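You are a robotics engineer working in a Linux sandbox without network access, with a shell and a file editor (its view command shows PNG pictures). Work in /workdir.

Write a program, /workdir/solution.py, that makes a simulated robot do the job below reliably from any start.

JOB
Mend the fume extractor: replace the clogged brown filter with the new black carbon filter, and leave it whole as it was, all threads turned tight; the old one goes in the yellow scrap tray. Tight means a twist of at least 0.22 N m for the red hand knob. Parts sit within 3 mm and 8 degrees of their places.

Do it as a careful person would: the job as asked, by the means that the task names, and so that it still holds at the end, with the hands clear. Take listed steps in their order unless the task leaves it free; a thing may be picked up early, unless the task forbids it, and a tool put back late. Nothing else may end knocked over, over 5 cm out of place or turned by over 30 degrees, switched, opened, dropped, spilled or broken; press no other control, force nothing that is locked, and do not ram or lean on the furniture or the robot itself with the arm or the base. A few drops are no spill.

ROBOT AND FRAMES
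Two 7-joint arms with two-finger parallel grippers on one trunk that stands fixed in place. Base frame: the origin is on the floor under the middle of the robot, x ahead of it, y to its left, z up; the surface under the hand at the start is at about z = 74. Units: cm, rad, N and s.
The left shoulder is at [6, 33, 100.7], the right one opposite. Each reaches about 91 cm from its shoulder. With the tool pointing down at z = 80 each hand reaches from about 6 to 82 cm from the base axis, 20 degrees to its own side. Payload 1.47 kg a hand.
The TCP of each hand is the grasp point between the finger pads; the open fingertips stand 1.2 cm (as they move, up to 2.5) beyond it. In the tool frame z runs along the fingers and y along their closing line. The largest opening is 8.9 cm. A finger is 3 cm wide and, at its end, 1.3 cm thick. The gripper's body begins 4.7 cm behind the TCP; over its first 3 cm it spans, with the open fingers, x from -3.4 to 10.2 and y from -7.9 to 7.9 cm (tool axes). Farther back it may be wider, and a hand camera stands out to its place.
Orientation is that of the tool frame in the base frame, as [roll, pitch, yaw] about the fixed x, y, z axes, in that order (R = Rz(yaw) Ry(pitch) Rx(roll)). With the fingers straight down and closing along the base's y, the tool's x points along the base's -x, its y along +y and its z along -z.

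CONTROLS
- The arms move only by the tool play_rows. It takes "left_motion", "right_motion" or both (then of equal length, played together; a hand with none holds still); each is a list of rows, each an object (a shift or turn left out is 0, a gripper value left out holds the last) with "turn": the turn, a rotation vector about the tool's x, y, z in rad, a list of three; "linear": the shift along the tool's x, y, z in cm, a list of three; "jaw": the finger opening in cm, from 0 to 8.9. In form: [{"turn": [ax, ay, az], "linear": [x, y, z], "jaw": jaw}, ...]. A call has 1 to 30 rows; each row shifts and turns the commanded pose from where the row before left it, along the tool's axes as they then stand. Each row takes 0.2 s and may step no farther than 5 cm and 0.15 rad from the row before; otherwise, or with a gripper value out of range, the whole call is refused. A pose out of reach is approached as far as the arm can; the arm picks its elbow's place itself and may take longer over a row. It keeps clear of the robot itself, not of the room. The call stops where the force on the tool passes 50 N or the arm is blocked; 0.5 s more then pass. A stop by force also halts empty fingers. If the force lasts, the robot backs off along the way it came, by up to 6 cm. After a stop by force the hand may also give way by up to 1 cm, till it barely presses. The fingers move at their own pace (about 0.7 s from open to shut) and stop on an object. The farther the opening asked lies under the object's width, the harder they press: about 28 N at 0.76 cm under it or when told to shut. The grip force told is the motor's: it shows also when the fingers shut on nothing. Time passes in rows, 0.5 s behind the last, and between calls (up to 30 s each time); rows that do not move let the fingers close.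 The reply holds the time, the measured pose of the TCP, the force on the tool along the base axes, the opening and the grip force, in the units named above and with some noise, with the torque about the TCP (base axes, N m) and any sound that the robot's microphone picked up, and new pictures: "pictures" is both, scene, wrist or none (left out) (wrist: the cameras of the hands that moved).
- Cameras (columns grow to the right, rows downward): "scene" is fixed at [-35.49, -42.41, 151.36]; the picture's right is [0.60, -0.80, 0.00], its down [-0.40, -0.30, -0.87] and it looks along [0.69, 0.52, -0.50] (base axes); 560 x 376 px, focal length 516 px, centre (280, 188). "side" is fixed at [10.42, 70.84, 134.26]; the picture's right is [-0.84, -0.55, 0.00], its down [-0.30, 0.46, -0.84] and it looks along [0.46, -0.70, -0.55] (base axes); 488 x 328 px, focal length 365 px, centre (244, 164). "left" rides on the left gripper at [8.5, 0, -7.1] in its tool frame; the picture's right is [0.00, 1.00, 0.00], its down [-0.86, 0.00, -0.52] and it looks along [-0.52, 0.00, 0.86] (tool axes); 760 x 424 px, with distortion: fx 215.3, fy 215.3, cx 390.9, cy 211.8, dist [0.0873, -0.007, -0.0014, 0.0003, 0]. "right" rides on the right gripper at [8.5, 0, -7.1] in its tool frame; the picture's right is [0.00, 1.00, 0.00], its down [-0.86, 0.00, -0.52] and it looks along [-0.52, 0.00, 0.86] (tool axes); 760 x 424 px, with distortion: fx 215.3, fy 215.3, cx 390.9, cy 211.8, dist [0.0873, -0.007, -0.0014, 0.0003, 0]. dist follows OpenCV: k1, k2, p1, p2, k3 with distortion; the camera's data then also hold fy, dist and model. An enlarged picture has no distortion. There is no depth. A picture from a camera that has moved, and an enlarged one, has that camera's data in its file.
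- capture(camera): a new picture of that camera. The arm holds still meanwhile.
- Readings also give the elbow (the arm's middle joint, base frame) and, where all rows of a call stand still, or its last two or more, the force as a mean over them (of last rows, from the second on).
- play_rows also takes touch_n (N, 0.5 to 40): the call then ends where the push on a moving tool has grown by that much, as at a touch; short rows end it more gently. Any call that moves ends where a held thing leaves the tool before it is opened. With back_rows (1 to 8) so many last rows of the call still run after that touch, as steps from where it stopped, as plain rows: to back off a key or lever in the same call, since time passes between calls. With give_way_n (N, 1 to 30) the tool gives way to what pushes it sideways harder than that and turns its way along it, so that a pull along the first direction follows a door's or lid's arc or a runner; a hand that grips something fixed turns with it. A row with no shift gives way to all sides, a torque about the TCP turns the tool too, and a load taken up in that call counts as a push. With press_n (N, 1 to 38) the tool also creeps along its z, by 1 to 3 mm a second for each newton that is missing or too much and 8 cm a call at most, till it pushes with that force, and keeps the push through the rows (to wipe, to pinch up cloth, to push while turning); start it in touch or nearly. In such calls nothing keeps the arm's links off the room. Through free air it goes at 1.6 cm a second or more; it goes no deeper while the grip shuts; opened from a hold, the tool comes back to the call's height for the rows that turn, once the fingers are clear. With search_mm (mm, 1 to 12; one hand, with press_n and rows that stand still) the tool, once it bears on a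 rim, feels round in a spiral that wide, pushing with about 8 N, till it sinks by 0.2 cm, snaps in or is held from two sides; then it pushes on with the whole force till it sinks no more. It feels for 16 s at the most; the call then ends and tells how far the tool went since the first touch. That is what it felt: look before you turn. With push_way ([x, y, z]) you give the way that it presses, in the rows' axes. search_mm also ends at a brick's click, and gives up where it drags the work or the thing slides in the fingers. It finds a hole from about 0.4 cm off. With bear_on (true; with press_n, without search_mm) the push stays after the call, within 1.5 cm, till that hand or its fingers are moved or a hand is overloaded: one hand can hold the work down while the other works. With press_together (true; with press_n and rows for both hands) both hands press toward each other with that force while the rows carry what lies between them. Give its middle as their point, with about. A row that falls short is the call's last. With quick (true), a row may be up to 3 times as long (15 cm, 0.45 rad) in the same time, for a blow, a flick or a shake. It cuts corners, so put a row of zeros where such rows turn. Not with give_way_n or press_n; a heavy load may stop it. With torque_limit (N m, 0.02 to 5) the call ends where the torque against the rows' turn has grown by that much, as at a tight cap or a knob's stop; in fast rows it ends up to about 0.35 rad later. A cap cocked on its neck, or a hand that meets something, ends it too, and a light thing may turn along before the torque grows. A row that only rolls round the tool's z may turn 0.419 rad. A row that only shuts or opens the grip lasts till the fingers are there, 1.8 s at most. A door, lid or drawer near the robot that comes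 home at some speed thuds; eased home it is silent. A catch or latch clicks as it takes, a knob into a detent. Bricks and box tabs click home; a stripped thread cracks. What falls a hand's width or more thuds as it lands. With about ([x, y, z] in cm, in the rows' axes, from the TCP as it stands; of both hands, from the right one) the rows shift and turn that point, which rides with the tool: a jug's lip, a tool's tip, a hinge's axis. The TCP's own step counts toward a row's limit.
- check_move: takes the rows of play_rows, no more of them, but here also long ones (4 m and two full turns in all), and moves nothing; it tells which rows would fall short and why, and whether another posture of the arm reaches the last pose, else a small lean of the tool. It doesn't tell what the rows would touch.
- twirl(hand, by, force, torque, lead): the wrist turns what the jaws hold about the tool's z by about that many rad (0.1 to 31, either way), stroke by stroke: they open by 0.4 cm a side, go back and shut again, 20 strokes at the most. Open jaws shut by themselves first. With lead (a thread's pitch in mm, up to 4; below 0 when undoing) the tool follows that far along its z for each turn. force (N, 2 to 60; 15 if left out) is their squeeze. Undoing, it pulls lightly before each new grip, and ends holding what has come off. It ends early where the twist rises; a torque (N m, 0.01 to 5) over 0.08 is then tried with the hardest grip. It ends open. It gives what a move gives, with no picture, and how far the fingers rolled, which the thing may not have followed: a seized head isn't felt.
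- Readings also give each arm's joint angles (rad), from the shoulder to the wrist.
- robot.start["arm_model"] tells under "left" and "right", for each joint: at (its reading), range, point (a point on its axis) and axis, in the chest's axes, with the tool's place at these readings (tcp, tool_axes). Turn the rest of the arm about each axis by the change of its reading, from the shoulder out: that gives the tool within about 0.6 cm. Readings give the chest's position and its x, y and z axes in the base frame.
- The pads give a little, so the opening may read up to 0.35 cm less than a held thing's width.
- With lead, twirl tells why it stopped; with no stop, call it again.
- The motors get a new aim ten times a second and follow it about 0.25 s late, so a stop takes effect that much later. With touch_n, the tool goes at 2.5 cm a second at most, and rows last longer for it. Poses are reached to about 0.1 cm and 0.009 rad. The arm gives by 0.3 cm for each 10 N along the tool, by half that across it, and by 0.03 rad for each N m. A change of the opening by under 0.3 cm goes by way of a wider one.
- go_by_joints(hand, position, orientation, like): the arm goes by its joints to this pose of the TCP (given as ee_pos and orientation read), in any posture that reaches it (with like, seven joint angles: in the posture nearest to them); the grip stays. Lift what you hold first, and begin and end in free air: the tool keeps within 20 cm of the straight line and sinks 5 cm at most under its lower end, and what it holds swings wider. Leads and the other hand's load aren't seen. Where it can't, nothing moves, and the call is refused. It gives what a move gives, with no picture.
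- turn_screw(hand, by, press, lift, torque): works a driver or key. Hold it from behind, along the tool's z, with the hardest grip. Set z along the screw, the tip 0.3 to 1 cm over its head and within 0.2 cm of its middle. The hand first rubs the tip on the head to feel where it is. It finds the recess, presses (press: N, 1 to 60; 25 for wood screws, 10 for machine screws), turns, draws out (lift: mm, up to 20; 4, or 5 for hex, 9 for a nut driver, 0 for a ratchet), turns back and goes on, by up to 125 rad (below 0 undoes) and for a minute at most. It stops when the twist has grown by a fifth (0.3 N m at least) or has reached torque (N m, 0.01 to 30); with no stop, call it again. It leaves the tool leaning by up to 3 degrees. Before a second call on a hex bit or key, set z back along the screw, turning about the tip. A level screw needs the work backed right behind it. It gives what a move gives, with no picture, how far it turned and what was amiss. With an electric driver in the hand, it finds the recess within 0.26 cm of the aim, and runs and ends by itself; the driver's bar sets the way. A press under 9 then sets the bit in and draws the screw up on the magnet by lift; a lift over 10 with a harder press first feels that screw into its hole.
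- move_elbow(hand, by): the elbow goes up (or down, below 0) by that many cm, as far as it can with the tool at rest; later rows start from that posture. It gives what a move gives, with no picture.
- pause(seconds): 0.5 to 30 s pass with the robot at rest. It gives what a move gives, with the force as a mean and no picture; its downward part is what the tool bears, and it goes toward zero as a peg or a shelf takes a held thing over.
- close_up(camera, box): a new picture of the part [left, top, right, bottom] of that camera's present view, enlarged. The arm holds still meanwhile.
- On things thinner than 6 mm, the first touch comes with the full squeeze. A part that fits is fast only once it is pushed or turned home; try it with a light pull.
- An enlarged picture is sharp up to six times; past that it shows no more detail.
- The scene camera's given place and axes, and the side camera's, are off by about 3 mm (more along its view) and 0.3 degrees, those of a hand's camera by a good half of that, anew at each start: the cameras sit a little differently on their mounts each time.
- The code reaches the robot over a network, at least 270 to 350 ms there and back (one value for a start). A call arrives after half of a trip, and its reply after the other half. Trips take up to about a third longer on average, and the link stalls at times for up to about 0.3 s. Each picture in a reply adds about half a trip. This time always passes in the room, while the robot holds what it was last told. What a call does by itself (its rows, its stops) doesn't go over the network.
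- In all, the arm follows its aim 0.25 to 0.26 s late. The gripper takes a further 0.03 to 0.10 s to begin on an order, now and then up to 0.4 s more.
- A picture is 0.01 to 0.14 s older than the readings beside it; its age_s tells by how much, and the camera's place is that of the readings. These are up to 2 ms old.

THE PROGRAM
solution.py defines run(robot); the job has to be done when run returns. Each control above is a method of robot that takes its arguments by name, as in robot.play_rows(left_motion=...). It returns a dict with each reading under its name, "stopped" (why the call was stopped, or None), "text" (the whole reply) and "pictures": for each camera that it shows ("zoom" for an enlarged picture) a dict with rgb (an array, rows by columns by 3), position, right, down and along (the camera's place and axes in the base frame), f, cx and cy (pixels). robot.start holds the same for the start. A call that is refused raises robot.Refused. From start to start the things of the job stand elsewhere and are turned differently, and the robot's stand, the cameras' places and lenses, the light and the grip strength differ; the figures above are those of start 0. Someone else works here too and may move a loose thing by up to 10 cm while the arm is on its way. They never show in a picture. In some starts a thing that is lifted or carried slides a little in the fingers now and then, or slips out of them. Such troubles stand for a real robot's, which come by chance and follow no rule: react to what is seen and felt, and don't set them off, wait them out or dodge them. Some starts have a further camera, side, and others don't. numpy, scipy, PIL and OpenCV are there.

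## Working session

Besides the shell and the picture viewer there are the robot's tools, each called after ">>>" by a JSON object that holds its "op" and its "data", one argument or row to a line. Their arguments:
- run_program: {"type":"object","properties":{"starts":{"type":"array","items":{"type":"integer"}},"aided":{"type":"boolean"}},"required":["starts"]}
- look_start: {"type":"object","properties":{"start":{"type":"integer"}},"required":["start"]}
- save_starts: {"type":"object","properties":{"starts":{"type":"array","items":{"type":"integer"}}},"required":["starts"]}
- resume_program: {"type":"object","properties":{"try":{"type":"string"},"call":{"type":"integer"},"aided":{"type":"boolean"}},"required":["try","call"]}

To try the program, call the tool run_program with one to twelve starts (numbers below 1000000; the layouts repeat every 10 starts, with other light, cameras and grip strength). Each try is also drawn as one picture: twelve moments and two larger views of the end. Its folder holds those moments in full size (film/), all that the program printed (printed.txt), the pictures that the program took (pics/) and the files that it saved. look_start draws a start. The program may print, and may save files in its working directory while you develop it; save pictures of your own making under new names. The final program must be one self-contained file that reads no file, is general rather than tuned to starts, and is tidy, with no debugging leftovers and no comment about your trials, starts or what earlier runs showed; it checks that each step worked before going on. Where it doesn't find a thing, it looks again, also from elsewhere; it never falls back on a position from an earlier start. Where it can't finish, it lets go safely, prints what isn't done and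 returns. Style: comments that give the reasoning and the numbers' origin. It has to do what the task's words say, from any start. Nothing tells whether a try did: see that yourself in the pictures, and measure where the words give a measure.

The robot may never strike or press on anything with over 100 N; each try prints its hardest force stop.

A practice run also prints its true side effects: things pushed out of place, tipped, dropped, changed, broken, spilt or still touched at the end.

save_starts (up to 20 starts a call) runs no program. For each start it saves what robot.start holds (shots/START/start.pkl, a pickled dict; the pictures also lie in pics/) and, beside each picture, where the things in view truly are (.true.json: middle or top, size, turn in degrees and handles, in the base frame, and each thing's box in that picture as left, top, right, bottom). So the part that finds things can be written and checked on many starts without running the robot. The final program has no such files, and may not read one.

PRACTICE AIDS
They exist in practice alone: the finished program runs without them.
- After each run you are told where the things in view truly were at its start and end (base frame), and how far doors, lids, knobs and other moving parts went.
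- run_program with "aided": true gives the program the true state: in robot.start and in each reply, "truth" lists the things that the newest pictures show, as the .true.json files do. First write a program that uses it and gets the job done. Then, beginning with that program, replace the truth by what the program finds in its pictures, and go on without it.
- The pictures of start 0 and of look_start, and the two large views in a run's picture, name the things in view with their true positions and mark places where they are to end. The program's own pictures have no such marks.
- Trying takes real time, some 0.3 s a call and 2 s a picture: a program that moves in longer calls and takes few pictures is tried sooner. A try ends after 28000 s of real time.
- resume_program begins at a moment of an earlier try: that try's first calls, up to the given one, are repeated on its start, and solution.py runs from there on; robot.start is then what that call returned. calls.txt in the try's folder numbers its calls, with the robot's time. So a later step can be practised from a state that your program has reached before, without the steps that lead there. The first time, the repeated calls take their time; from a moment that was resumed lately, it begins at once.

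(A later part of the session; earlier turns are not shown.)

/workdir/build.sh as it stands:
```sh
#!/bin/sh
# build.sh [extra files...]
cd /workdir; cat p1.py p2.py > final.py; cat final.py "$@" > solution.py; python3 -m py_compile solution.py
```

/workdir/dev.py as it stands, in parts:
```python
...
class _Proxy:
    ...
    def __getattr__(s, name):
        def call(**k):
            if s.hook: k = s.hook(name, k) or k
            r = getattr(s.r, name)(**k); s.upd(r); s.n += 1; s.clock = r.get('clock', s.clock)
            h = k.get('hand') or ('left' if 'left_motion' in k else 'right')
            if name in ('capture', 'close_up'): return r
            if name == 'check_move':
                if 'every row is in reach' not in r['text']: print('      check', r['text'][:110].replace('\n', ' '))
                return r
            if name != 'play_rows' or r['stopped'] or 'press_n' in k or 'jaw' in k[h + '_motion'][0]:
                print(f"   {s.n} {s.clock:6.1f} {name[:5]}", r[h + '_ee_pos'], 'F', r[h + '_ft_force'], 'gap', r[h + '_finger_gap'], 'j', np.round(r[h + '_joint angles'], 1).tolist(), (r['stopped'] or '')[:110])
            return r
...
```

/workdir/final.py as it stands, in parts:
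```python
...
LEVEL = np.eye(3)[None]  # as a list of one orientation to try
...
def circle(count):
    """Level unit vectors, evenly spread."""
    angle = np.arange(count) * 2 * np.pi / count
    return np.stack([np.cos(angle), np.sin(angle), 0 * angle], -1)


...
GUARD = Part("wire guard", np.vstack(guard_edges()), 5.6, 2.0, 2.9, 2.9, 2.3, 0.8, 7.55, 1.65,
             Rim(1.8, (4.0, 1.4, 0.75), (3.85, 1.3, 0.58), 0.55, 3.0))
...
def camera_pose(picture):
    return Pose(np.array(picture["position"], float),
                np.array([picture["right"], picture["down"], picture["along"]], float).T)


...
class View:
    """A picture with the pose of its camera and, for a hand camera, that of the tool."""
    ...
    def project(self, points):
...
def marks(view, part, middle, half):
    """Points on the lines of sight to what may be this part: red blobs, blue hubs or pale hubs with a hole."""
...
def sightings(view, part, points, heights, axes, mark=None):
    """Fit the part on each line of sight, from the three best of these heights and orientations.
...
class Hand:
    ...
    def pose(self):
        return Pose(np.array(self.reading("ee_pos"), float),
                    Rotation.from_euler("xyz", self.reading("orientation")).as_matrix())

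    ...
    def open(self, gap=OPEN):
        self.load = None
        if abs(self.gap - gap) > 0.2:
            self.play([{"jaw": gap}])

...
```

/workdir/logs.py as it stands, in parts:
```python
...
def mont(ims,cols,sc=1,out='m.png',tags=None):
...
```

```bash
cd /workdir && sed -n 1000,1460p final.py
```

```text
            self.pass_over(viewpoint)
            pose = self.see(part, guess)
            for _ in range(3):
                grasp = None if pose is None else self.grasp(part, pose)
                if grasp is None:
                    break
                self.approach(drawn_back(grasp))
                aim, pose = pose, self.see(part, pose)
                if pose is not None and length(part.middle(pose) - part.middle(aim)) < 1 and pose.axis @ aim.axis > 0.9:
                    return pose
        return None

    def check_grip(self):
        """See how the part sits in the fingers; it may have slid since it was gripped."""
        part, hand = self.hand.load, self.hand
        view = hand.look(part.middle(hand.pose @ self.held), 5.5)
        expected = view.tool @ self.held
        fit = track(view, part, expected)
        if fit.quality < CLEAR:  # between flat pads it can only slide, and swing about the closing line
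            points = [part.middle(expected) + view.tool.R[:, 0] * x for x in (-1.0, -0.5, 0.0, 0.5, 1.0)]
            axes = turn(np.outer(np.arange(-0.6, 0.61, 0.1), view.tool.R[:, 1])) @ expected.R
            fits = sightings(view, part, points, points[2][2] + np.arange(-1.2, 0.7, 0.3), axes)
            fit = best_first([fit] + [fit for fit in fits if fit.pose.axis @ expected.axis > 0.5])[0]
        if fit.quality < SURE:
            raise Setback(f"the {part.name} cannot be made out in the fingers")
        self.held = view.tool.inverse() @ fit.pose.spun_like(expected)

    # ---- keeping clear

    def surroundings(self, points, part):
        """How far each point is beside each known thing but the part, and how far above it."""
        def from_square(square):
            return np.abs(square.inverse().point(points)[:, :2]).max(1)

        def from_axis(place):
            return length((points - place)[:, :2])

        things = [(from_square(self.stud) - HOUSING, self.table + HOUSING),
                  (from_axis(self.stud.p) - 0.5, self.table + STUD_TOP),
                  (np.abs(from_square(self.tray) - TRAY_HALF) - 0.3, self.table + TRAY_RIM)]
        for other, pose in self.known.items():
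            if other is not part:
                things += [(from_axis(pose.p) - other.radius, pose.p[2] + other.body),
                           (from_axis(pose.p) - other.width / 2, pose.p[2] + other.height)]
        return np.array([beside for beside, _ in things]), np.array([points[:, 2] - top for _, top in things])

    def clearance(self, tool, part, gap):
        """The least room between the open gripper at this pose and anything but the part."""
        points = tool.point(gripper_points(gap))
        ahead, _, height = self.stud.inverse().point(points).T
        # The leaflet may stand right behind the extractor, or behind a part that lies farther
        # back. It leans away by half its height.
        leaflet = max(HOUSING, self.stud.inverse().point(tool.point(UP * TIP))[0]) + 2.5 + 0.5 * height
        return min(np.maximum(*self.surroundings(points, part)).min(), (leaflet - ahead).min(),
                   height.min() + 1.0)  # the fingertips are meant to come close to the table

    def roomiest(self, tools, part, least, gap=OPEN, ample=1.2):
        """Those of these tool poses that have room and are in reach: the roomiest first, else in their order."""
        room = np.array([min(self.clearance(tool, part, gap), ample)
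                         - sum(angle_between(tool.R, axes) < 0.4 for axes in self.shunned) for tool in tools])
        order = np.argsort(-np.round(room / 0.3), kind="stable")
        return (tools[i] for i in order if room[i] > least and self.gets_to(tools[i]))

    def gets_to(self, tool):
        """The posture that the arm ends in depends on its way, and the empty hand comes from above."""
        if self.hand.load is not None:
            return self.hand.reaches(tool)
        return self.hand.reaches(self.above(drawn_back(tool)), drawn_back(tool), tool)

    def least_height(self, tool):
        """How low the loaded hand may be at this place and keep 1 cm from all that is known."""
        part = self.hand.load
        points = np.vstack([tool.point(gripper_points(self.hand.width)), part.bulk(tool @ self.held)])
        beside, above = self.surroundings(points, part)
        return tool.p[2] + (1.0 - above[beside < 1.0]).max(initial=self.table + CARRY - points[:, 2].min())

    # ---- moving

    def above(self, target):
        return Pose(at(target.p, max(self.table + TRAVEL, target.p[2])), target.R)

    def pass_over(self, target):
        """Take the empty hand up and across, over everything, to this pose or above it."""
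        self.hand.rise(self.table + TRAVEL)
        self.hand.go(self.above(target))

    def approach(self, target):
        """Take the empty hand to a pose near things, going down by touch."""
        hand = self.hand
        if not hand.pose.near(Pose(at(target.p, hand.pose.p[2]), target.R), 2.0, 0.3):
            self.pass_over(target)
        if not hand.pose.near(target, 0.3, 0.03) and (hand.feel(target) or not hand.pose.near(target, 1.5, 0.2)):
            self.shunned.append(target.R)
            raise Setback("the hand did not get where it was sent")

    def low_way(self, target, slope):
        """Tool poses that bring the load over a place as low as things allow.

        Round the extractor a disc is tilted outward by slope. If it slips out there, it slides
        down off the stud and the housing; a level one would strike them on one side and tumble.
        """
        way = self.hand.way(Pose(at(target.p, self.hand.pose.p[2]), target.R), 1.2)
        loads = [tool @ self.held for tool in way]
        tools = []
        for load in loads:
            out = at(load.p - self.stud.p, 0)
            # The tilt comes and goes within 2.5 cm: at the ends of the way, and well clear of the housing.
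            share = min(length(load.p - loads[0].p), length(load.p - loads[-1].p), 18 - length(out)) / 2.5
            tilt = np.clip(share, 0, 1) * np.clip(slope - load.axis @ unit(out), 0, slope)
            tools.append(Pose(load.p, turn(np.cross(UP, unit(out)) * tilt) @ load.R) @ self.held.inverse())
        # Within 0.8 of the next height already, so that it does not cut the corner of what it climbs.
        heights = ndimage.grey_dilation([self.least_height(tool) for tool in tools], structure=[-0.8, 0, -0.8])
        return eased(way[:1] + [Pose(at(tool.p, z), tool.R) for tool, z in zip(tools, heights)], 2.0)

    def carry(self, target):
        hand = self.hand
        for slope in (0.0,) if hand.load is KNOB or self.by_rim(hand.load) else (SLOPE, SLOPE / 2, 0.0):
            poses = self.low_way(target, slope)
            if hand.can_follow(poses):
                break
        hand.follow(poses)
        if not hand.pose.near(poses[-1], 1.0, 0.1):
            raise Setback("the load did not get where it was sent")

    def on_stud(self, pose):
        return (length((pose.point(UP) - self.stud.p)[:2]) < 0.6 and pose.tilt < 0.3
                and HOUSING - 1 < pose.p[2] - self.table < STUD_TOP + 0.2)

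    def grasp(self, part, pose):
        """A tool pose with the fingers round the part's hub or across the knob; None if there is none."""
        if part.overturned(pose):
            return next(self.roomiest(self.rim_grasps(part, pose), part, -0.5, part.rim.opening, 0.4), None)
        axis = pose.axis if pose.tilt > 0.07 else UP
        place = pose.point(UP * part.height) + axis * (TIP - part.depth)
        if self.on_stud(pose):
            return Pose(at(self.stud.p, place[2]), self.hand.downward())
        if part is KNOB:
            tools = self.cross_grasps(pose)
        else:
            tools = [Pose(place, lean(axis) @ self.hand.downward(yaw)) for yaw in YAWS]
        # A tumbled knob that cannot be righted where it lies is moved to more room first. The
        # gripper's outline is some 0.5 cm too generous, so that much overlap is worth a try by touch.
        righting = self.righting_grasp(pose, 0.1) if part is KNOB and pose.tilt > 0.2 else None
        return righting or next(self.roomiest(tools, part, -0.5), None)

    def rim_grasps(self, part, pose):
        """Slanting grips all round an overturned disc: first those from over the mat, where the
        lower finger meets nothing unknown, and of these the ones from the shoulder's side."""
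        def awkwardness(tool):
            heading = unit(tool.axis[:2])
            off_mat = length(self.free[0][:, :2] - (tool.p[:2] - 3 * heading)).min() > 0.7
            return off_mat, -heading @ unit(pose.p[:2] - self.hand.shoulder)

        return sorted((pose @ pinch(out, side, *part.rim.bite) for out in circle(24) for side in (1, -1)),
                      key=awkwardness)

    def cross_grasps(self, pose):
        """Grips across the knob with the closing line level, the steepest first."""
        heading = self.hand.sign * np.arctan2(pose.axis[1], pose.axis[0]) - 0.3
        yaws = YAWS if np.sin(pose.tilt) < 0.2 else sorted(wrap(np.array([heading, heading + np.pi])), key=abs)
        tools = []
        for pitch in (0.0, -0.3, 0.3, 0.5, -0.6, -0.95):
            for yaw in yaws:
                R = self.hand.downward(yaw, pitch)
                # The knob well between the pads, but their lower corner 0.3 over what it lies on.
                place = KNOB.middle(pose) - R[:, 2] * 1.6
                place[2] = max(place[2], KNOB.lowest(pose) + 0.3 + TIP * np.cos(pitch) + 1.5 * abs(np.sin(pitch)))
                tools.append(Pose(place, R))
        return tools

    def righting_grasp(self, pose, least):
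        """A grip from which pitching the hand stands the knob up, or takes it from its top to its side."""
        def tilt_after(tool):
            axis = pose.axis @ tool.R
            return abs(upright_pitch(axis) - laying_pitch(axis))

        goal = 0.3 if pose.tilt < 2.0 else np.pi / 2 + 0.25
        tools = [tool for tool in self.cross_grasps(pose) if tilt_after(tool) < goal]
        return next(self.roomiest(tools, KNOB, least), None)

    def pick(self, part, pose):
        """Go down round the part, look once more, grip it and lift it."""
        hand = self.hand
        grasp = self.grasp(part, pose)
        if grasp is None:
            raise Setback(f"the {part.name} lies out of reach")
        self.approach(drawn_back(grasp))
        hand.open(part.rim.opening if part.overturned(pose) else OPEN)
        hand.settle(drawn_back(grasp, 2.5), 0.15)
        touched = hand.feel(grasp)
        if length(hand.pose.p - grasp.p) > (0.35 if touched else 1.0):
            raise Setback(f"the fingers did not get down to the {part.name}")
        if part.overturned(pose):  # the camera sees it edge on from here: the gap alone tells of the grip
            hand.shut(part, part.rim.width, part.rim.lift)
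            self.held = pinch(circle(1)[0], -np.sign(pose.axis @ grasp.R[:, 1]), *part.rim.shut).inverse()
            return
        fit = track(hand.look(part.middle(pose), 5.5), part, pose)
        moved = part.middle(fit.pose) - part.middle(pose)
        if fit.quality < SURE or length(moved) > 0.7:
            raise Setback(f"the {part.name} is no longer where it was seen")
        stacked = self.on_stud(pose)
        if not touched:
            hand.settle(grasp if stacked else grasp.shifted(moved), 0.07)
        hand.shut(part, part.width)
        self.shunned.clear()
        if stacked and part is KNOB:
            self.unscrew()
            self.held = Pose(UP * (TIP - part.depth + part.height), hand.downward())
        else:
            self.held = hand.pose.inverse() @ pose.shifted(moved)
        # Straight up and slowly, until it is off the stud or free of what it leant on.
        lift = max(self.table + STUD_TOP + 0.7 - pose.p[2], 2.0) if stacked else 2.0
        hand.go(hand.pose.shifted(UP * lift), 1.0)
        self.check_grip()

    def unscrew(self):
        """The thread has 1 mm pitch and holds the knob by some six turns; one call makes about two."""
        self.tight = False
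        for _ in range(8):
            self.hand.twirl(by=-31, lead=-1.0)
            if self.hand.grips():
                self.hand.load = KNOB
                return
            if self.hand.gap < KNOB.width - 0.5:
                raise Setback("the knob left the fingers as it came off")
        raise Unfinished("the knob does not come off")

    def by_rim(self, part):
        return self.hand.width < part.width

    def laying_pose(self, spot, yaw):
        """The tool pose for letting go so that the part comes to lie on a spot.

        A disc held by its rim is stood on its far edge, leaning 1.0 from upright: its weight
        brings it down right side up from anywhere up to 1.35.
        """
        part = self.hand.load
        if self.by_rim(part):
            _, aside, along = self.held.axis
            slant = np.arctan2(aside, -along) - np.sign(aside) * 1.0
            tool = Pose(np.zeros(3), self.hand.downward(yaw) @ turn([-slant, 0, 0]))
            spot = spot + 0.8 * part.radius * unit(at(tool.axis, 0))  # it falls toward the hand
        else:
            tool = Pose(np.zeros(3), self.hand.downward(yaw, laying_pitch(self.held.axis)))
        lying = tool @ self.held
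        return tool.shifted(spot - at(part.middle(lying), part.lowest(lying)))

    def set_down(self, spot):
        """Lay the part in the fingers on a spot; False, with it still held, if something is in the way."""
        hand, part = self.hand, self.hand.load
        tools = [self.laying_pose(spot, yaw) for yaw in YAWS]
        # A knob that can only be laid on its side must be left room to be righted from there.
        tool = next((tool for tool in self.roomiest(tools, part, 0.0) if part is not KNOB
                     or (tool @ self.held).tilt < 1.0 or self.righting_grasp(tool @ self.held, 0.6)), None)
        if tool is None:
            return False
        self.carry(tool)
        touched = hand.feel(tool.shifted(-UP * 1.5), 3.0, 0.4)
        if not touched or hand.pose.p[2] > tool.p[2] + 1.0:
            self.check_grip()
            if not touched or part.lowest(hand.pose @ self.held) > spot[2] + 1.0:
                return False
        self.release()
        if self.by_rim(part):  # it rides down on the lower finger until that is drawn right back
            hand.back_off()
            self.known[part] = Pose(spot)
        return True

    def release(self):
        hand = self.hand
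        self.known[hand.load] = hand.pose @ self.held
        hand.open()
        hand.back_off()

    def slants(self):
        """Whether the part sits so askew in the fingers that the hand must slant to hold it level."""
        return abs(upright_pitch(self.held.axis)) > 0.35 or self.by_rim(self.hand.load)

    def park(self):
        part = self.hand.load
        if not any(self.set_down(spot) for spot in islice(self.free_spots(part, self.slants()), 6)):
            raise Setback(f"there is no free place for the {part.name}")

    def scrap(self):
        if not self.set_down(self.tray.p + UP * TRAY_FLOOR):
            raise Setback("the brown filter could not be laid in the tray")

    def fit(self):
        """Thread the part in the fingers on the stud, and let go once it is down."""
        hand, part = self.hand, self.hand.load
        if self.slants():  # lay it down, to take it again straight
            self.park()
            return
        if part is GUARD:  # its spokes as they were; failing that, a sixth of a turn on
            spins = self.guard_spin + SIXTH * np.array([0, 1, -1, 2, -2])
        else:
            spins = [(Pose(hand.pose.p, hand.downward()) @ self.held).spin]
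        places = [Pose(self.stud.p + UP * (STUD_TOP + 0.7), turn(UP * spin)) for spin in spins]
        over = next((place for place in places if hand.reaches(place @ self.held.inverse())), places[0])
        self.carry(over @ self.held.inverse())
        for attempt in range(4):  # from 0.7 over the stud's top to 1 below it
            self.check_grip()
            tool = over @ self.held.inverse()
            hand.settle(tool)
            hand.feel(tool.shifted(-UP * 1.7), 3.0, 0.2)
            self.check_grip()
            if attempt > 0 and self.stuck():  # the bore's edge is on the stud: feel round for the hole
                hand.play([{}] * 3, press_n=5, search_mm=4)
                self.check_grip()
            if not self.stuck():
                break
            hand.go(hand.pose.shifted(UP * 1.0), 0.5)
        else:
            raise Setback(f"the {part.name} does not go on the stud")
        if part is KNOB:
            self.release()
            self.tighten()
        else:  # the bore rubs on the stud with a few N on the way down
            hand.feel(tool.shifted(UP * (part.seat - STUD_TOP - 0.8)), 9.0, 0.3)
            self.release()
            self.known[part] = Pose(self.seat(part).p, self.known[part].R)

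    def stuck(self):
        """Whether the part in the fingers has its underside still level with the stud's top."""
        return (self.hand.pose @ self.held).p[2] > self.table + STUD_TOP - 0.2

    def tighten(self):
        """Turn the knob until the twist rises, seeing before each bout of strokes that it is on the stud."""
        hand = self.hand
        for _ in range(8):
            pose = self.see(KNOB, self.known[KNOB])
            if pose is None or not self.on_stud(pose):
                raise Setback("the knob has left the stud")
            grasp = self.grasp(KNOB, pose)
            if hand.pose.p[2] > grasp.p[2] + 1.5:
                self.approach(grasp)
            hand.settle(Pose(grasp.p, hand.pose.R))
            self.tight = "torque" in hand.twirl(by=31, lead=1.0, torque=TORQUE)
            self.known[KNOB] = Pose(hand.pose.point(UP * (TIP - KNOB.depth + KNOB.height)))
            if self.tight:
                hand.back_off()
                return
        raise Setback("the knob turns without getting tight")

    def let_go(self):
        """Lay down what is still held, on a free spot or else where it is, and draw the open hand up."""
        hand = self.hand
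        if hand.load is not None:
            try:
                self.park()
            except Setback:
                if hand.load is not None:
                    hand.feel(Pose(at(hand.pose.p, self.table), hand.pose.R), 3.0)
                    self.release()
        hand.open()
        if hand.pose.p[2] < self.table + TRAVEL - 4.5:
            hand.back_off()
        hand.rise(self.table + TRAVEL)

    # ---- the steps

    def is_parked(self, part, pose):
        """Level on the table, clear of the tray and the other parts, and not in the guard's only place."""
        others = all(length((pose.p - there.p)[:2]) > part.radius + other.radius
                     for other, there in self.known.items() if other is not part)
        return (others and pose.tilt < 0.15 and abs(pose.p[2] - self.table) < 0.8
                and np.abs(self.tray.inverse().point(pose.p)[:2]).max() > TRAY_HALF
                and next(self.free_spots(GUARD), None) is not None)

    def is_scrapped(self, part, pose):
        """Flat on the tray's floor, allowing 0.7 for what the tray's measured place may be out by."""
        inside = np.abs(self.tray.inverse().point(pose.p)[:2]).max() < TRAY_HALF - part.radius + 0.7
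        return inside and pose.tilt < 0.1 and pose.p[2] < self.table + TRAY_FLOOR + 0.8

    def is_seated(self, part, pose):
        """Within the 3 mm and 8 degrees that the job allows, less what the camera may be out by."""
        turned = part is GUARD and abs(wrap(pose.spin - self.guard_spin, SIXTH)) > np.radians(4)
        return (self.on_stud(pose) and abs(pose.p[2] - self.table - part.seat) < 0.28
                and pose.tilt < np.radians(6) and not turned and (part is not KNOB or self.tight))

    def bring(self, part, put, in_place):
        """Find the part, take it and put it down, until a look shows it in place.

        One that has fallen into place for good is taken up again and put there properly.
        """
        for _ in range(TRIES):
            try:
                self.let_go()
                self.survey()
                pose = self.find(part)
                if pose is None:
                    self.fetch(part)
                    if part is OLD:  # the helper has put it straight in the tray
                        return
                    continue
                if put != self.park or self.hand is self.helper or not in_place(part, pose):
                    self.pick(part, pose)
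                    put()
                    pose = self.see(part, self.known[part])
                if pose is None or not in_place(part, pose):
                    raise Setback(f"the {part.name} is not in place yet")
                return
            except Setback as setback:
                print(f"Trying again: {setback}.")
                self.shunned.append(self.hand.pose.R)
        raise Unfinished(f"the {part.name} is not in place after {TRIES} tries")

    def fetch(self, part):
        """Have the other hand bring a part that the worker cannot find or get at."""
        if self.hand is self.helper:
            raise Unfinished(f"the {part.name} is not to be found within reach of either hand")
        self.change_hands(self.helper)
        self.bring(part, *((self.scrap, self.is_scrapped) if part is OLD else (self.park, self.is_parked)))
        self.change_hands(self.worker)

    def change_hands(self, hand):
        self.to_lookout()
        self.stand_aside(self.hand)
        self.hand = hand
        self.shunned.clear()

    def find_spare(self):
        """Nothing is taken apart before the new filter has been seen."""
        self.survey()
        for guess, viewpoint in self.whereabouts(NEW):
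            self.pass_over(viewpoint)
            if self.see(NEW, guess) is not None:
                return
        raise Unfinished("the black filter is nowhere to be seen")

    def steps(self):
        return [("finding the extractor", self.find_extractor),
                ("finding the black filter", self.find_spare),
                ("taking off the knob", lambda: self.bring(KNOB, self.park, self.is_parked)),
                ("taking off the guard", lambda: self.bring(GUARD, self.park, self.is_parked)),
                ("putting the brown filter in the tray", lambda: self.bring(OLD, self.scrap, self.is_scrapped)),
                ("fitting the black filter", lambda: self.bring(NEW, self.fit, self.is_seated)),
                ("fitting the guard", lambda: self.bring(GUARD, self.fit, self.is_seated)),
                ("screwing on the knob", lambda: self.bring(KNOB, self.fit, self.is_seated)),
                ("clearing the hand", self.to_lookout)]


def run(robot):
    job = Job(robot)
    steps = job.steps()
    for index, (_, step) in enumerate(steps):
        try:
            step()
        except (Setback, Unfinished, robot.Refused) as reason:
            print(f"Stopped: {reason}. Not done: {', '.join(name for name, _ in steps[index:])}.")
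            try:
                if job.hand is not None:
                    job.let_go()
            except (Setback, robot.Refused) as hindrance:
                print(f"The hand could not be drawn back: {hindrance}.")
            return
    print("Done: the black filter is in, the knob is tight and the brown filter lies in the tray.")
```

```bash
cd /workdir && sed -n 55,277p runs/027_start114/calls.txt | awk '{printf "%s:%s:%s  ", $1,$2,$4} END {print ""}' | sed 's/play_rows/p/g; s/capture/cap/g; s/close_up/z/g; s/check_move/chk/g'; ls runs/027_start114/pics | grep png | tr '\n' ' '; cat dev.py; cat logs.py | head -40
```

```text
55:266.0:p  56:269.3:p  57:270.6:p  58:272.7:p  59:273.1:z  60:275.4:p  61:277.2:p  62:279.3:p  63:279.8:cap  64:283.2:p  65:283.7:z  66:286.1:p  67:286.5:z  68:288.7:p  69:291.1:p  70:291.6:z  71:293.2:p  72:294.6:p  73:296.1:p  74:298.2:p  75:298.6:z  76:299.3:chk  77:299.9:chk  78:305.0:p  79:307.6:p  80:309.1:p  81:311.0:p  82:313.1:p  83:314.8:p  84:315.3:cap  85:318.5:p  86:318.9:z  87:325.8:p  88:326.2:cap  89:335.3:p  90:335.7:z  91:336.4:chk  92:338.4:p  93:343.4:p  94:343.8:z  95:350.6:p  96:353.4:p  97:353.8:cap  98:363.8:p  99:364.2:z  100:365.0:chk  101:369.2:p  102:374.3:p  103:374.6:z  104:376.9:p  105:378.7:p  106:380.8:p  107:381.3:cap  108:384.7:p  109:385.1:z  110:388.3:p  111:388.7:z  112:390.3:p  113:392.2:p  114:394.3:p  115:394.9:z  116:396.4:p  117:397.9:p  118:400.2:p  119:400.6:z  120:401.3:chk  121:401.7:chk  122:407.6:p  123:410.7:p  124:412.2:p  125:414.2:p  126:414.5:z  127:416.6:p  128:418.3:p  129:420.7:p  130:421.1:cap  131:424.4:p  132:424.7:z  133:425.4:chk  134:430.9:p  135:431.4:z  136:432.0:chk  137:434.0:p  138:436.3:p  139:436.7:z  140:438.2:p  141:439.6:p  142:441.1:p  143:442.7:p  144:443.1:z  145:443.8:chk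  146:444.2:chk  147:449.5:p  148:450.0:z  149:451.5:p  150:452.9:p  151:455.9:p  152:456.2:z  153:460.3:p  154:461.6:p  155:463.6:p  156:464.0:z  157:466.0:p  158:468.1:p  159:468.5:cap  160:470.5:p  161:471.0:z  162:471.7:chk  163:476.9:p  164:477.3:z  165:478.0:chk  166:480.1:p  167:482.2:p  168:482.7:z  169:484.5:p  170:486.1:p  171:486.5:z  172:487.3:chk  173:487.6:chk  174:491.8:p  175:492.2:chk  176:492.7:chk  177:497.9:p  178:499.9:p  179:501.4:p  180:503.3:p  181:505.5:p  182:507.9:p  183:510.3:go_by_joints  184:510.7:cap  185:512.7:p  186:513.2:z  187:517.6:p  188:518.0:cap  189:527.2:p  190:527.6:z  191:528.3:chk  192:530.2:p  193:535.2:p  194:535.6:z  195:536.4:chk  196:537.6:p  197:539.5:p  198:541.8:p  199:542.2:z  200:543.8:p  201:545.3:p  202:546.9:p  203:547.2:z  204:548.0:chk  205:548.5:chk  206:551.2:p  207:552.8:p  208:554.5:p  209:556.2:p  210:558.6:p  211:560.8:go_by_joints  212:561.2:cap  213:563.9:p  214:564.3:z  215:571.0:chk  216:572.3:p  217:577.6:p  218:578.0:z  219:578.6:chk  220:580.5:p  221:582.8:p  222:583.3:z  223:585.1:p  224:586.6:p  225:587.0:z  226:587.7:chk  227:588.1:chk  228:593.6:p  229:594.1:z  230:595.7:p  231:598.6:p  232:599.0:z  233:602.7:p  234:604.0:p  235:606.0:p  236:606.5:z  237:608.3:p  238:610.5:p  239:610.9:cap  240:613.3:p  241:613.8:z  242:614.6:chk  243:620.5:p  244:621.0:z  245:621.8:chk  246:623.8:p  247:626.2:p  248:626.6:z  249:628.5:p  250:630.0:p  251:630.4:z  252:631.1:chk  253:631.5:chk  254:637.0:p  255:637.5:z  256:639.1:p  257:641.5:p  258:641.9:z  259:643.5:p  260:645.4:p  261:645.9:z  262:649.3:p  263:650.7:p  264:717.8:twirl  265:718.2:z  266:719.9:p  267:721.2:p  268:722.5:p  269:723.8:p  270:789.1:twirl  271:789.5:z  272:791.3:p  273:815.4:twirl  274:817.3:p  275:817.7:z  276:819.5:p  277:824.7:p  
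000_left.png 000_right.png 000_scene.png 000_side.png 001_right.png 002_zoom.png 006_right.png 007_zoom.png 012_zoom.png 015_zoom.png 019_zoom.png 023_zoom.png 027_zoom.png 031_zoom.png 034_zoom.png 038_right.png 041_right.png 043_zoom.png 046_right.png 048_zoom.png 051_zoom.png 054_zoom.png 066_zoom.png 074_zoom.png 078_right.png 080_zoom.png 082_zoom.png 086_zoom.png 091_zoom.png 101_right.png 103_zoom.png 106_right.png 108_zoom.png 113_zoom.png 116_right.png 119_zoom.png 123_zoom.png 127_right.png 130_zoom.png 132_zoom.png 136_zoom.png 140_zoom.png 148_zoom.png 152_right.png 154_zoom.png 158_zoom.png 162_zoom.png 167_zoom.png 171_zoom.png 176_zoom.png 180_zoom.png 183_right.png 185_zoom.png 188_zoom.png 193_zoom.png 196_zoom.png 210_right.png 212_zoom.png 214_right.png 216_zoom.png 221_zoom.png 226_zoom.png 230_zoom.png 239_right.png 242_zoom.png 246_zoom.png 250_zoom.png 253_zoom.png 257_zoom.png 261_zoom.png 265_zoom.png 268_right.png 270_zoom.png 273_zoom.png 278_zoom.png 281_zoom.png 285_zoom.png 288_zoom.png 291_zoom.png 296_zoom.png 303_zoom.png 307_zoom.png 

# ---- dev harness
import sys as _sys, pickle as _pk, time as _time, traceback as _tb
_run = run
_NM = {KNOB: 'red hand knob', GUARD: 'wire guard', OLD: 'clogged brown filter', NEW: 'black carbon filter'}
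class _Proxy:
    def __init__(s, r):
        s.r = r; s.start = r.start; s.Refused = r.Refused; s.T = {}; s.upd(r.start); s.n = 0; s.clock = 0; s.hook = None
    def upd(s, r):
        for t in r.get('truth', []) or []: s.T[t['name']] = t
    def __getattr__(s, name):
        def call(**k):
            if s.hook: k = s.hook(name, k) or k
            r = getattr(s.r, name)(**k); s.upd(r); s.n += 1; s.clock = r.get('clock', s.clock)
            h = k.get('hand') or ('left' if 'left_motion' in k else 'right')
            if name in ('capture', 'close_up'): return r
            if name == 'check_move':
                if 'every row is in reach' not in r['text']: print('      check', r['text'][:110].replace('\n', ' '))
                return r
            if name != 'play_rows' or r['stopped'] or 'press_n' in k or 'jaw' in k[h + '_motion'][0]:
                print(f"   {s.n} {s.clock:6.1f} {name[:5]}", r[h + '_ee_pos'], 'F', r[h + '_ft_force'], 'gap', r[h + '_finger_gap'], 'j', np.round(r[h + '_joint angles'], 1).tolist(), (r['stopped'] or '')[:110])
            return r
        return call
_LOG = []
def _fmt(part, pose):
    if pose is None: return 'None'
    out = f"{np.round(pose.point(UP * part.height / 2), 2)} tilt {np.degrees(pose.tilt):.1f} spin {np.degrees(pose.spin):.0f}"
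    t = _P.T.get(_NM[part])
    if t: out += f"  TRUE {t['centre']} {t['tilt']} {t['yaw']}"
    return out
def _wrap(cls, name, show=None):
    f = getattr(cls, name)
    def g(self, *a, **k):
        if show is None: print(f"{_P.n} {_P.clock:6.1f} {name}", *[x.name for x in a if isinstance(x, Part)])
        r = f(self, *a, **k)
        if show is not None: print(f"{_P.n} {_P.clock:6.1f} {name}", show(self, a, r))
        return r
    setattr(cls, name, g)
for _n in ('bring', 'pick', 'park', 'scrap', 'fit', 'tighten', 'let_go', 'unscrew'): _wrap(Job, _n)
_wrap(Job, 'see', lambda s, a, r: a[0].name + ' ' + _fmt(a[0], r))
_wrap(Job, 'scan', lambda s, a, r: a[1].name + ' ' + ' | '.join(f'{x.quality:.2f} ' + _fmt(a[1], x.pose) for x in r))
_wrap(Job, 'check_grip', lambda s, a, r: f"held {np.round(s.held.p, 2)} " + _fmt(s.hand.load, s.hand.pose @ s.held))
_wrap(Job, 'survey', lambda s, a, r: f"tray {np.round(s.tray.p, 2)} {np.degrees(s.tray.spin):.0f} " + str(_P.T.get('yellow scrap tray', {}).get('centre')))
_wrap(Job, 'calibrate', lambda s, a, r: f"stud {np.round(s.stud.p, 3)} {np.degrees(s.stud.spin):.0f} guard {np.degrees(s.guard_spin):.1f} mount {np.round(s.hand.mount.p - MOUNT.p, 2)} {s.hand.side}")
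_wrap(Job, 'set_down', lambda s, a, r: f"{a[0]} {r}")
def _tl(s, R):
    return f"tool tilt {np.degrees(np.arccos(min(1, -R[2, 2]))):.0f} toward {np.degrees(np.arctan2(-R[1, 2], -R[0, 2])):.0f} cam {np.degrees(np.arctan2(R[1, 0], R[0, 0])):.0f}"
_wrap(Job, 'grasp', lambda s, a, r: 'None' if r is None else f"{np.round(r.p, 1)} {_tl(s, r.R)} clear {s.clearance(r, a[0], a[0].rim.opening if a[0].overturned(a[1]) else OPEN):.1f}")
_look = Hand.look
def _look2(self, *a):
    v = _look(self, *a)
    _LOG.append(dict(n=_P.n, by=_sys._getframe(1).f_code.co_name, jpg=cv2.imencode('.png', v.rgb.astype(np.uint8))[1], cam=(v.camera.p, v.camera.R), tool=(v.tool.p, v.tool.R), gap=v.gap, f=v.focal, c=v.centre, dist=v.dist, T=dict(_P.T)))
    return v
Hand.look = _look2
class _Tee:
    def __init__(s, out): s.f = open('trace.txt', 'w'); s.out = out
    def write(s, t):
        s.f.write(t)
        if t.startswith(('Stopped', 'Done', 'The hand', 'EXC', '!')): s.out.write(t[:150] + '\n')
    def flush(s): s.f.flush()
def run(robot):
    global _P
    _P = _Proxy(robot); out = _sys.stdout; _sys.stdout = _Tee(out)
    try: globals().get('_experiment', _run)(_P)
    except Exception as e: print('EXC ' + repr(e)); print(_tb.format_exc())
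    finally:
        _sys.stdout.flush(); _sys.stdout = out; _pk.dump(_LOG, open('views.pkl', 'wb'))
import pickle,cv2,numpy as np
def load(p):
    L=pickle.load(open(p if p.endswith('.pkl') else p+'/log.pkl','rb'))
    for e in L:
        if e['pic']['rgb'].ndim<3: e['pic']['rgb']=cv2.imdecode(e['pic']['rgb'],1)
    return L
def mont(ims,cols,sc=1,out='m.png',tags=None):
    ims=[cv2.resize(np.ascontiguousarray(i[...,::-1]),None,fx=sc,fy=sc,interpolation=cv2.INTER_AREA) for i in ims]
    h=max(i.shape[0] for i in ims); w=max(i.shape[1] for i in ims)
    M=np.zeros((h*((len(ims)+cols-1)//cols),w*cols,3),np.uint8)
    for k,i in enumerate(ims):
        if tags: cv2.putText(i,str(tags[k]),(3,12),0,0.45,(0,255,255),1)
        r,c=divmod(k,cols); M[r*h:r*h+i.shape[0],c*w:c*w+i.shape[1]]=i
    cv2.imwrite(out,M)
```

```bash
cd /workdir && cat > mm.py <<'EOF'
import sys, cv2, numpy as np
from logs import mont
d = sys.argv[1]; names = sys.argv[2:]
import glob
ims=[]; tags=[]
for n in names:
    f = glob.glob(f'{d}/pics/{int(n):03d}_*.png')[0]
    im = cv2.imread(f)[..., ::-1]
    s = 300/im.shape[0]
    ims.append(cv2.resize(im, None, fx=s, fy=s, interpolation=cv2.INTER_AREA)); tags.append(f.split('/')[-1])
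mont(ims, 3, 1, 'm.png', tags)
EOF
python3 mm.py runs/027_start114 86 91 101 103 106 108 113 116 119 123 127 130; cat runs/027_start114/printed.txt
```

```text
Trying again: the wire guard slipped out of the fingers.
Trying again: the hand was stopped on its way.
Trying again: the wire guard slipped out of the fingers.
Done: the black filter is in, the knob is tight and the brown filter lies in the tray.
```

View /workdir/m.png

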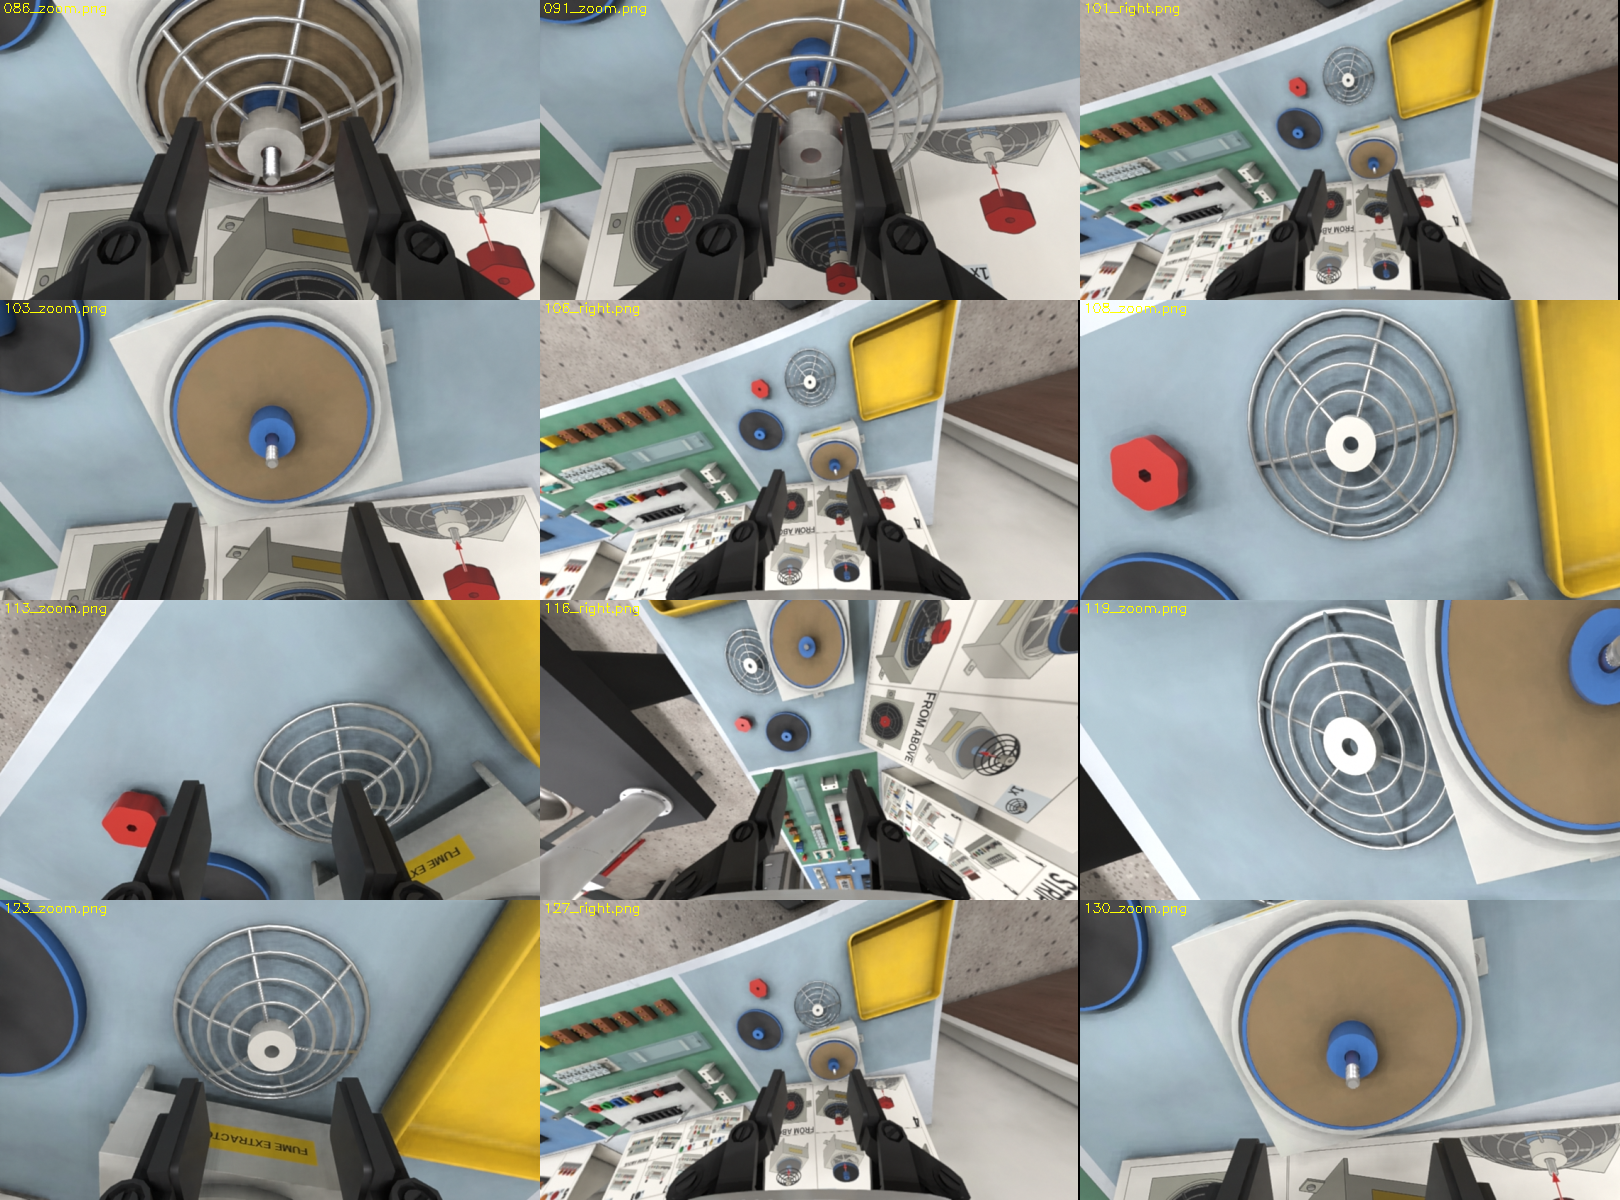

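```bash
cd /workdir && python3 mm.py runs/027_start114 183 185 188 193 196 210 212 214 216 221 226 230
```

```text
(no output)
```

View /workdir/m.png

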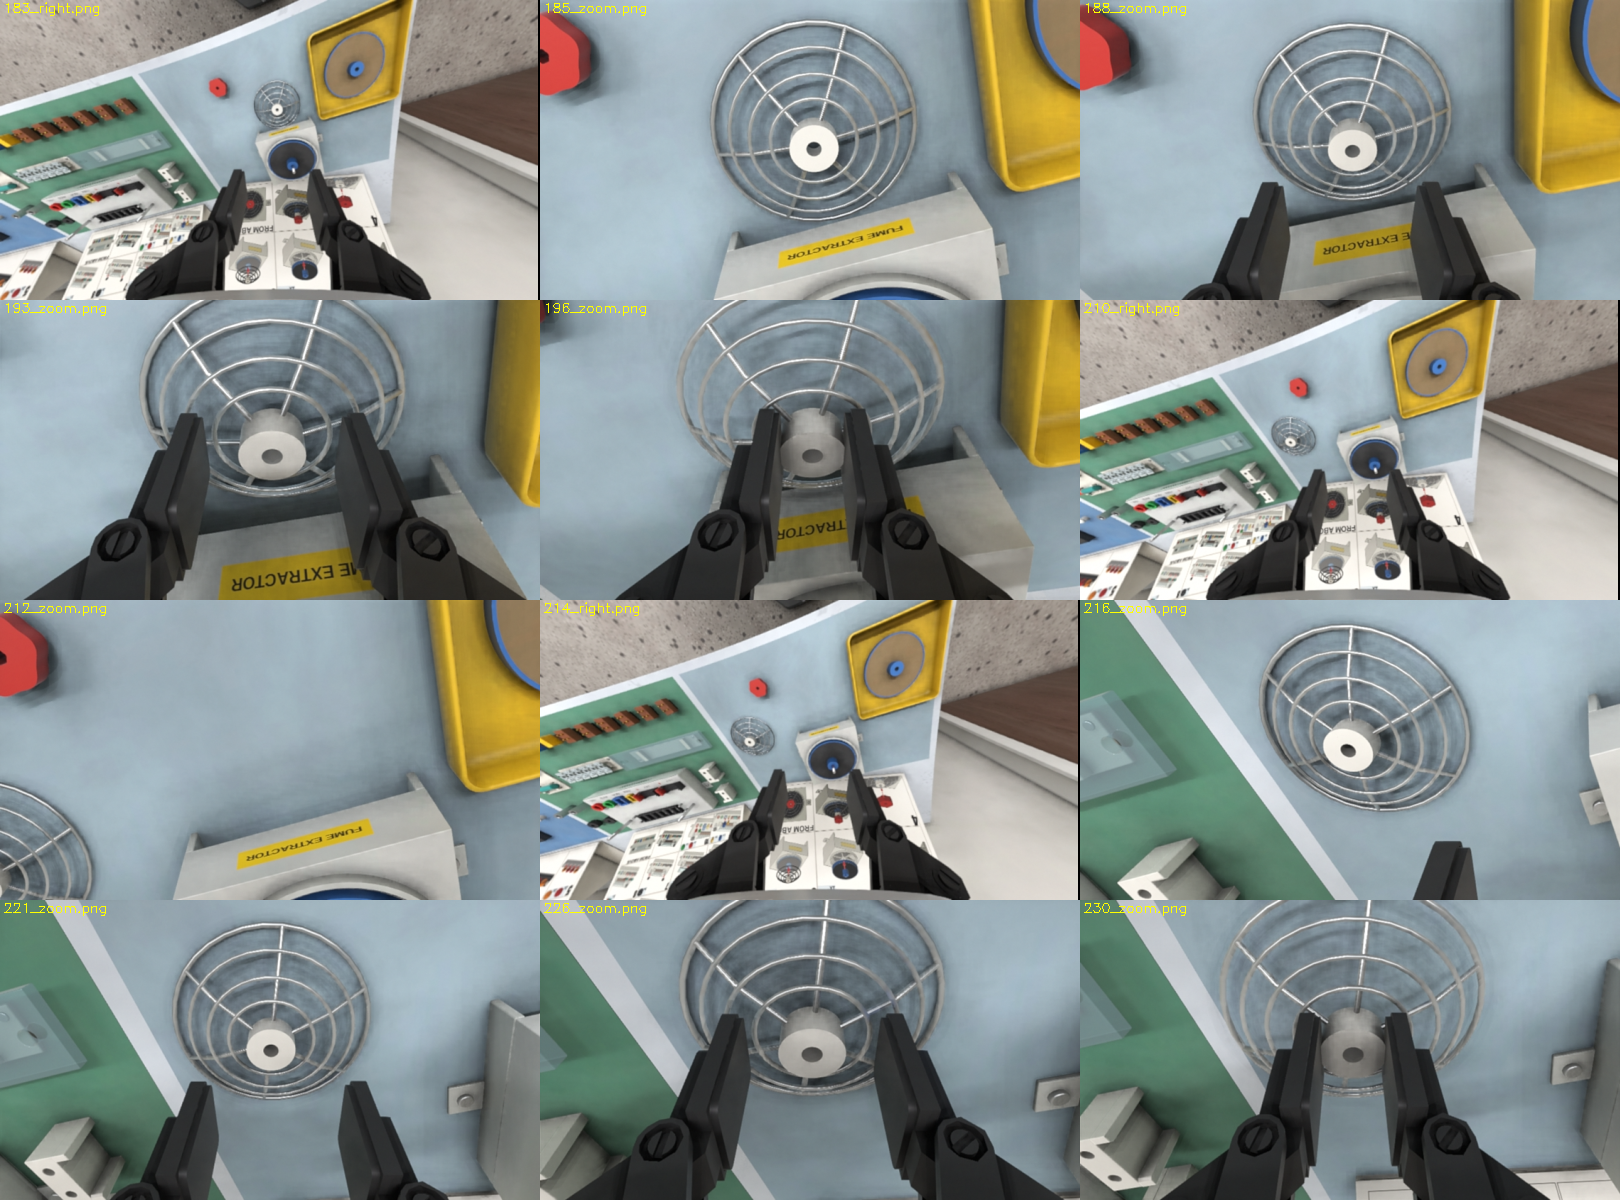

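```bash
cd /workdir && cat > solution.py <<'EOF'
import numpy as np
def show(r):
    print(r['right_ee_pos'], r['right_orientation'], 'F', r['right_ft_force'], 'T', r['right_torque'], r['right_finger_gap'], r['stopped'])
    for t in r.get('truth', []):
        if 'guard' in t['name'] or 'black' in t['name']: print('   ', t)
def run(robot):
    show(robot.start)
    print(robot.start['text'][:900])
    for c in ('right', 'scene', 'side'):
        try:
            r = robot.capture(camera=c)
            for t in r.get('truth', []):
                if 'guard' in t['name'] or 'black' in t['name']: print(c, '   ', t)
        except robot.Refused as e: print(e)
    try: robot.close_up(camera='side', box=[190, 120, 310, 210])
    except robot.Refused as e: print(e)
EOF
```

```text
(no output)
```

>>> {"op": "resume_program", "data": {
  "try": "027_start114",
  "call": 174,
  "aided": true
}}

```text
start 114: the program ran to its end; ended at 489 s after 4 calls; force stops 0; side effects: none; picture: runs/028_start114/film.png
truly, at the start (base frame, cm): black carbon filter middle [55.6, -19.8, 75.3], turned 151.0 degrees; wire guard middle [65.5, -4.0, 83.0], turned -90.0 degrees; red hand knob middle [65.5, -4.0, 85.5], turned -90.0 degrees; clogged brown filter middle [65.5, -4.0, 81.9], turned -90.0 degrees; fume scrap top [51.5, 12.5, 74.4], turned -90.0 degrees; yellow scrap tray middle [51.5, 12.5, 75.5], turned -90.0 degrees; brown probe block middle [44.7, -35.5, 75.2], turned -84.0 degrees
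truly, at the end (base frame, cm): black carbon filter middle [49.7, -26.0, 75.3], turned 138.0 degrees; wire guard middle [48.1, -4.5, 75.4], turned -86.0 degrees; red hand knob middle [46.7, -15.4, 75.0], turned -88.0 degrees; clogged brown filter middle [50.6, 12.3, 75.7], turned -87.0 degrees; fume scrap top [51.5, 12.5, 74.4], turned -90.0 degrees; leaflet middle [86.6, -7.7, 87.3], turned -101.0 degrees; yellow scrap tray middle [51.5, 12.5, 75.5], turned -90.0 degrees; white end stop middle [63.0, -38.0, 75.6], turned -90.0 degrees; white end stop middle [71.2, -39.0, 75.6], turned 90.0 degrees; brown probe block middle [44.7, -35.5, 75.2], turned -84.0 degrees
[65.45, -4.33, 94.82] [3.105, 0.056, 2.957] F [-0.3, -1.0, 0.3] T [0.0, -0.01, -0.02] 0.01 None
    {'name': 'black carbon filter', 'centre': [49.7, -26.0, 75.3], 'size': [11.0, 11.0, 2.6], 'yaw': 138.0, 'tilt': 0, 'foot_top_z': [74.0, 76.6]}
    {'name': 'wire guard', 'centre': [48.1, -4.5, 75.4], 'size': [11.3, 11.1, 2.9], 'yaw': -86.0, 'tilt': 0, 'foot_top_z': [73.9, 76.9]}
clock: 486.1
left_ee_pos: [29.84, 45.03, 112.1]
left_orientation: [-3.138, 0.002, -2.843]
left_ft_force: [0.1, 0.4, 0.4]
left_torque: [0.01, -0.01, 0.02]
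left_finger_gap: 8.88
left_grip_force: 0.0
left_joint angles: [0.391, -0.838, -0.475, 2.169, -0.349, 1.738, -2.847]
left_elbow: [-10.31, 42.39, 123.61]
right_ee_pos: [65.45, -4.33, 94.82]
right_orientation: [3.105, 0.056, 2.957]
right_ft_force: [-0.3, -1.0, 0.3]
right_torque: [0.0, -0.01, -0.02]
right_finger_gap: 0.01
right_grip_force: 21.9
right_joint angles: [0.073, 0.719, 0.607, 1.199, -0.415, 1.272, -2.302]
right_elbow: [28.34, -28.49, 119.84]
right joints allow a turn about the tool's z of: [5.76, -0.873]
chest position: [-0.01, -0.04, 100.69]
chest axes: [[1.0, 0.0, 0.0], [0.0, 1.0, 0.0001], [0.0, -0.0001, 1.0]]
right     {'name': 'black carbon filter', 'centre': [49.7, -26.0, 75.3], 'size': [11.0, 11.0, 2.6], 'yaw': 138.0, 'tilt': 0, 'foot_top_z': [74.0, 76.6]}
right     {'name': 'wire guard', 'centre': [48.1, -4.5, 75.4], 'size': [11.3, 11.1, 2.9], 'yaw': -86.0, 'tilt': 0, 'foot_top_z': [73.9, 76.9]}
scene     {'name': 'black carbon filter', 'centre': [49.7, -26.0, 75.3], 'size': [11.0, 11.0, 2.6], 'yaw': 138.0, 'tilt': 0, 'foot_top_z': [74.0, 76.6]}
scene     {'name': 'wire guard', 'centre': [48.1, -4.5, 75.4], 'size': [11.3, 11.1, 2.9], 'yaw': -86.0, 'tilt': 0, 'foot_top_z': [73.9, 76.9]}
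side     {'name': 'black carbon filter', 'centre': [49.7, -26.0, 75.3], 'size': [11.0, 11.0, 2.6], 'yaw': 138.0, 'tilt': 0, 'foot_top_z': [74.0, 76.6]}
side     {'name': 'wire guard', 'centre': [48.1, -4.5, 75.4], 'size': [11.3, 11.1, 2.9], 'yaw': -86.0, 'tilt': 0, 'foot_top_z': [73.9, 76.9]}
```

```bash
cd /workdir && ./build.sh && cat > t17.py <<'EOF'
import json, glob, cv2, numpy as np, sys
from final import *
def load(n, d='runs/027_start114'):
    f = glob.glob(f'{d}/pics/{n:03d}_*.png')[0]
    j = json.load(open(f[:-4] + '.json'))
    j['rgb'] = cv2.imread(f)[..., ::-1].copy()
    return j
for n, z in ((108, 74), (123, 74), (185, 74), (188, 74), (193, 74), (196, 76)):
    j = load(n); v = View(j, camera_pose(j))
    pts = marks(v, GUARD, np.array([52., -4, z + 2.9]), 8)
    if not len(pts): pts = [np.array([53.3, -4, z + 2.9])]
    f = sightings(v, GUARD, pts, z + 2.9 + np.arange(-1, 1.1, .5), LEVEL)[0]
    print(n, np.round(f.pose.p, 2), round(f.quality, 2), round(np.degrees(f.pose.tilt), 1), 'cam', np.round(v.camera.p, 1))
# housing features in 193 and 188: draw the front wall x = 65.5-6.6 at several heights
ims = []
for n in (113, 193, 196):
    j = load(n); v = View(j, camera_pose(j)); im = j['rgb'].copy()
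    for z, c in ((74, (255, 0, 0)), (76, (0, 255, 0)), (77, (0, 255, 255)), (78, (0, 0, 255)), (80.6, (255, 0, 255))):
        P = v.project(np.array([[58.9, y, z] for y in np.linspace(-10.6, 2.6, 20)]))
        for p in P: cv2.circle(im, tuple(int(x) for x in p), 2, c, -1)
    ims.append(im)
from logs import mont
mont(ims, 2, 1)
EOF
python3 t17.py
```

```text
108 [47.93 -4.26 74.44] 0.97 0.3 cam [ 45.6  -2.3 100.1]
123 [53.99 -4.11 74.35] 0.9 0.3 cam [45.7 -6.4 90.2]
185 [53.97 -4.11 74.37] 0.97 0.3 cam [ 45.8  -1.7 100. ]
188 [53.97 -4.06 74.36] 0.9 0.3 cam [45.9 -2.  90.2]
193 [53.98 -4.04 74.38] 0.75 0.2 cam [45.7 -1.9 85.6]
196 [53.85 -4.01 76.41] 0.67 3.0 cam [45.8 -1.8 87.6]
```

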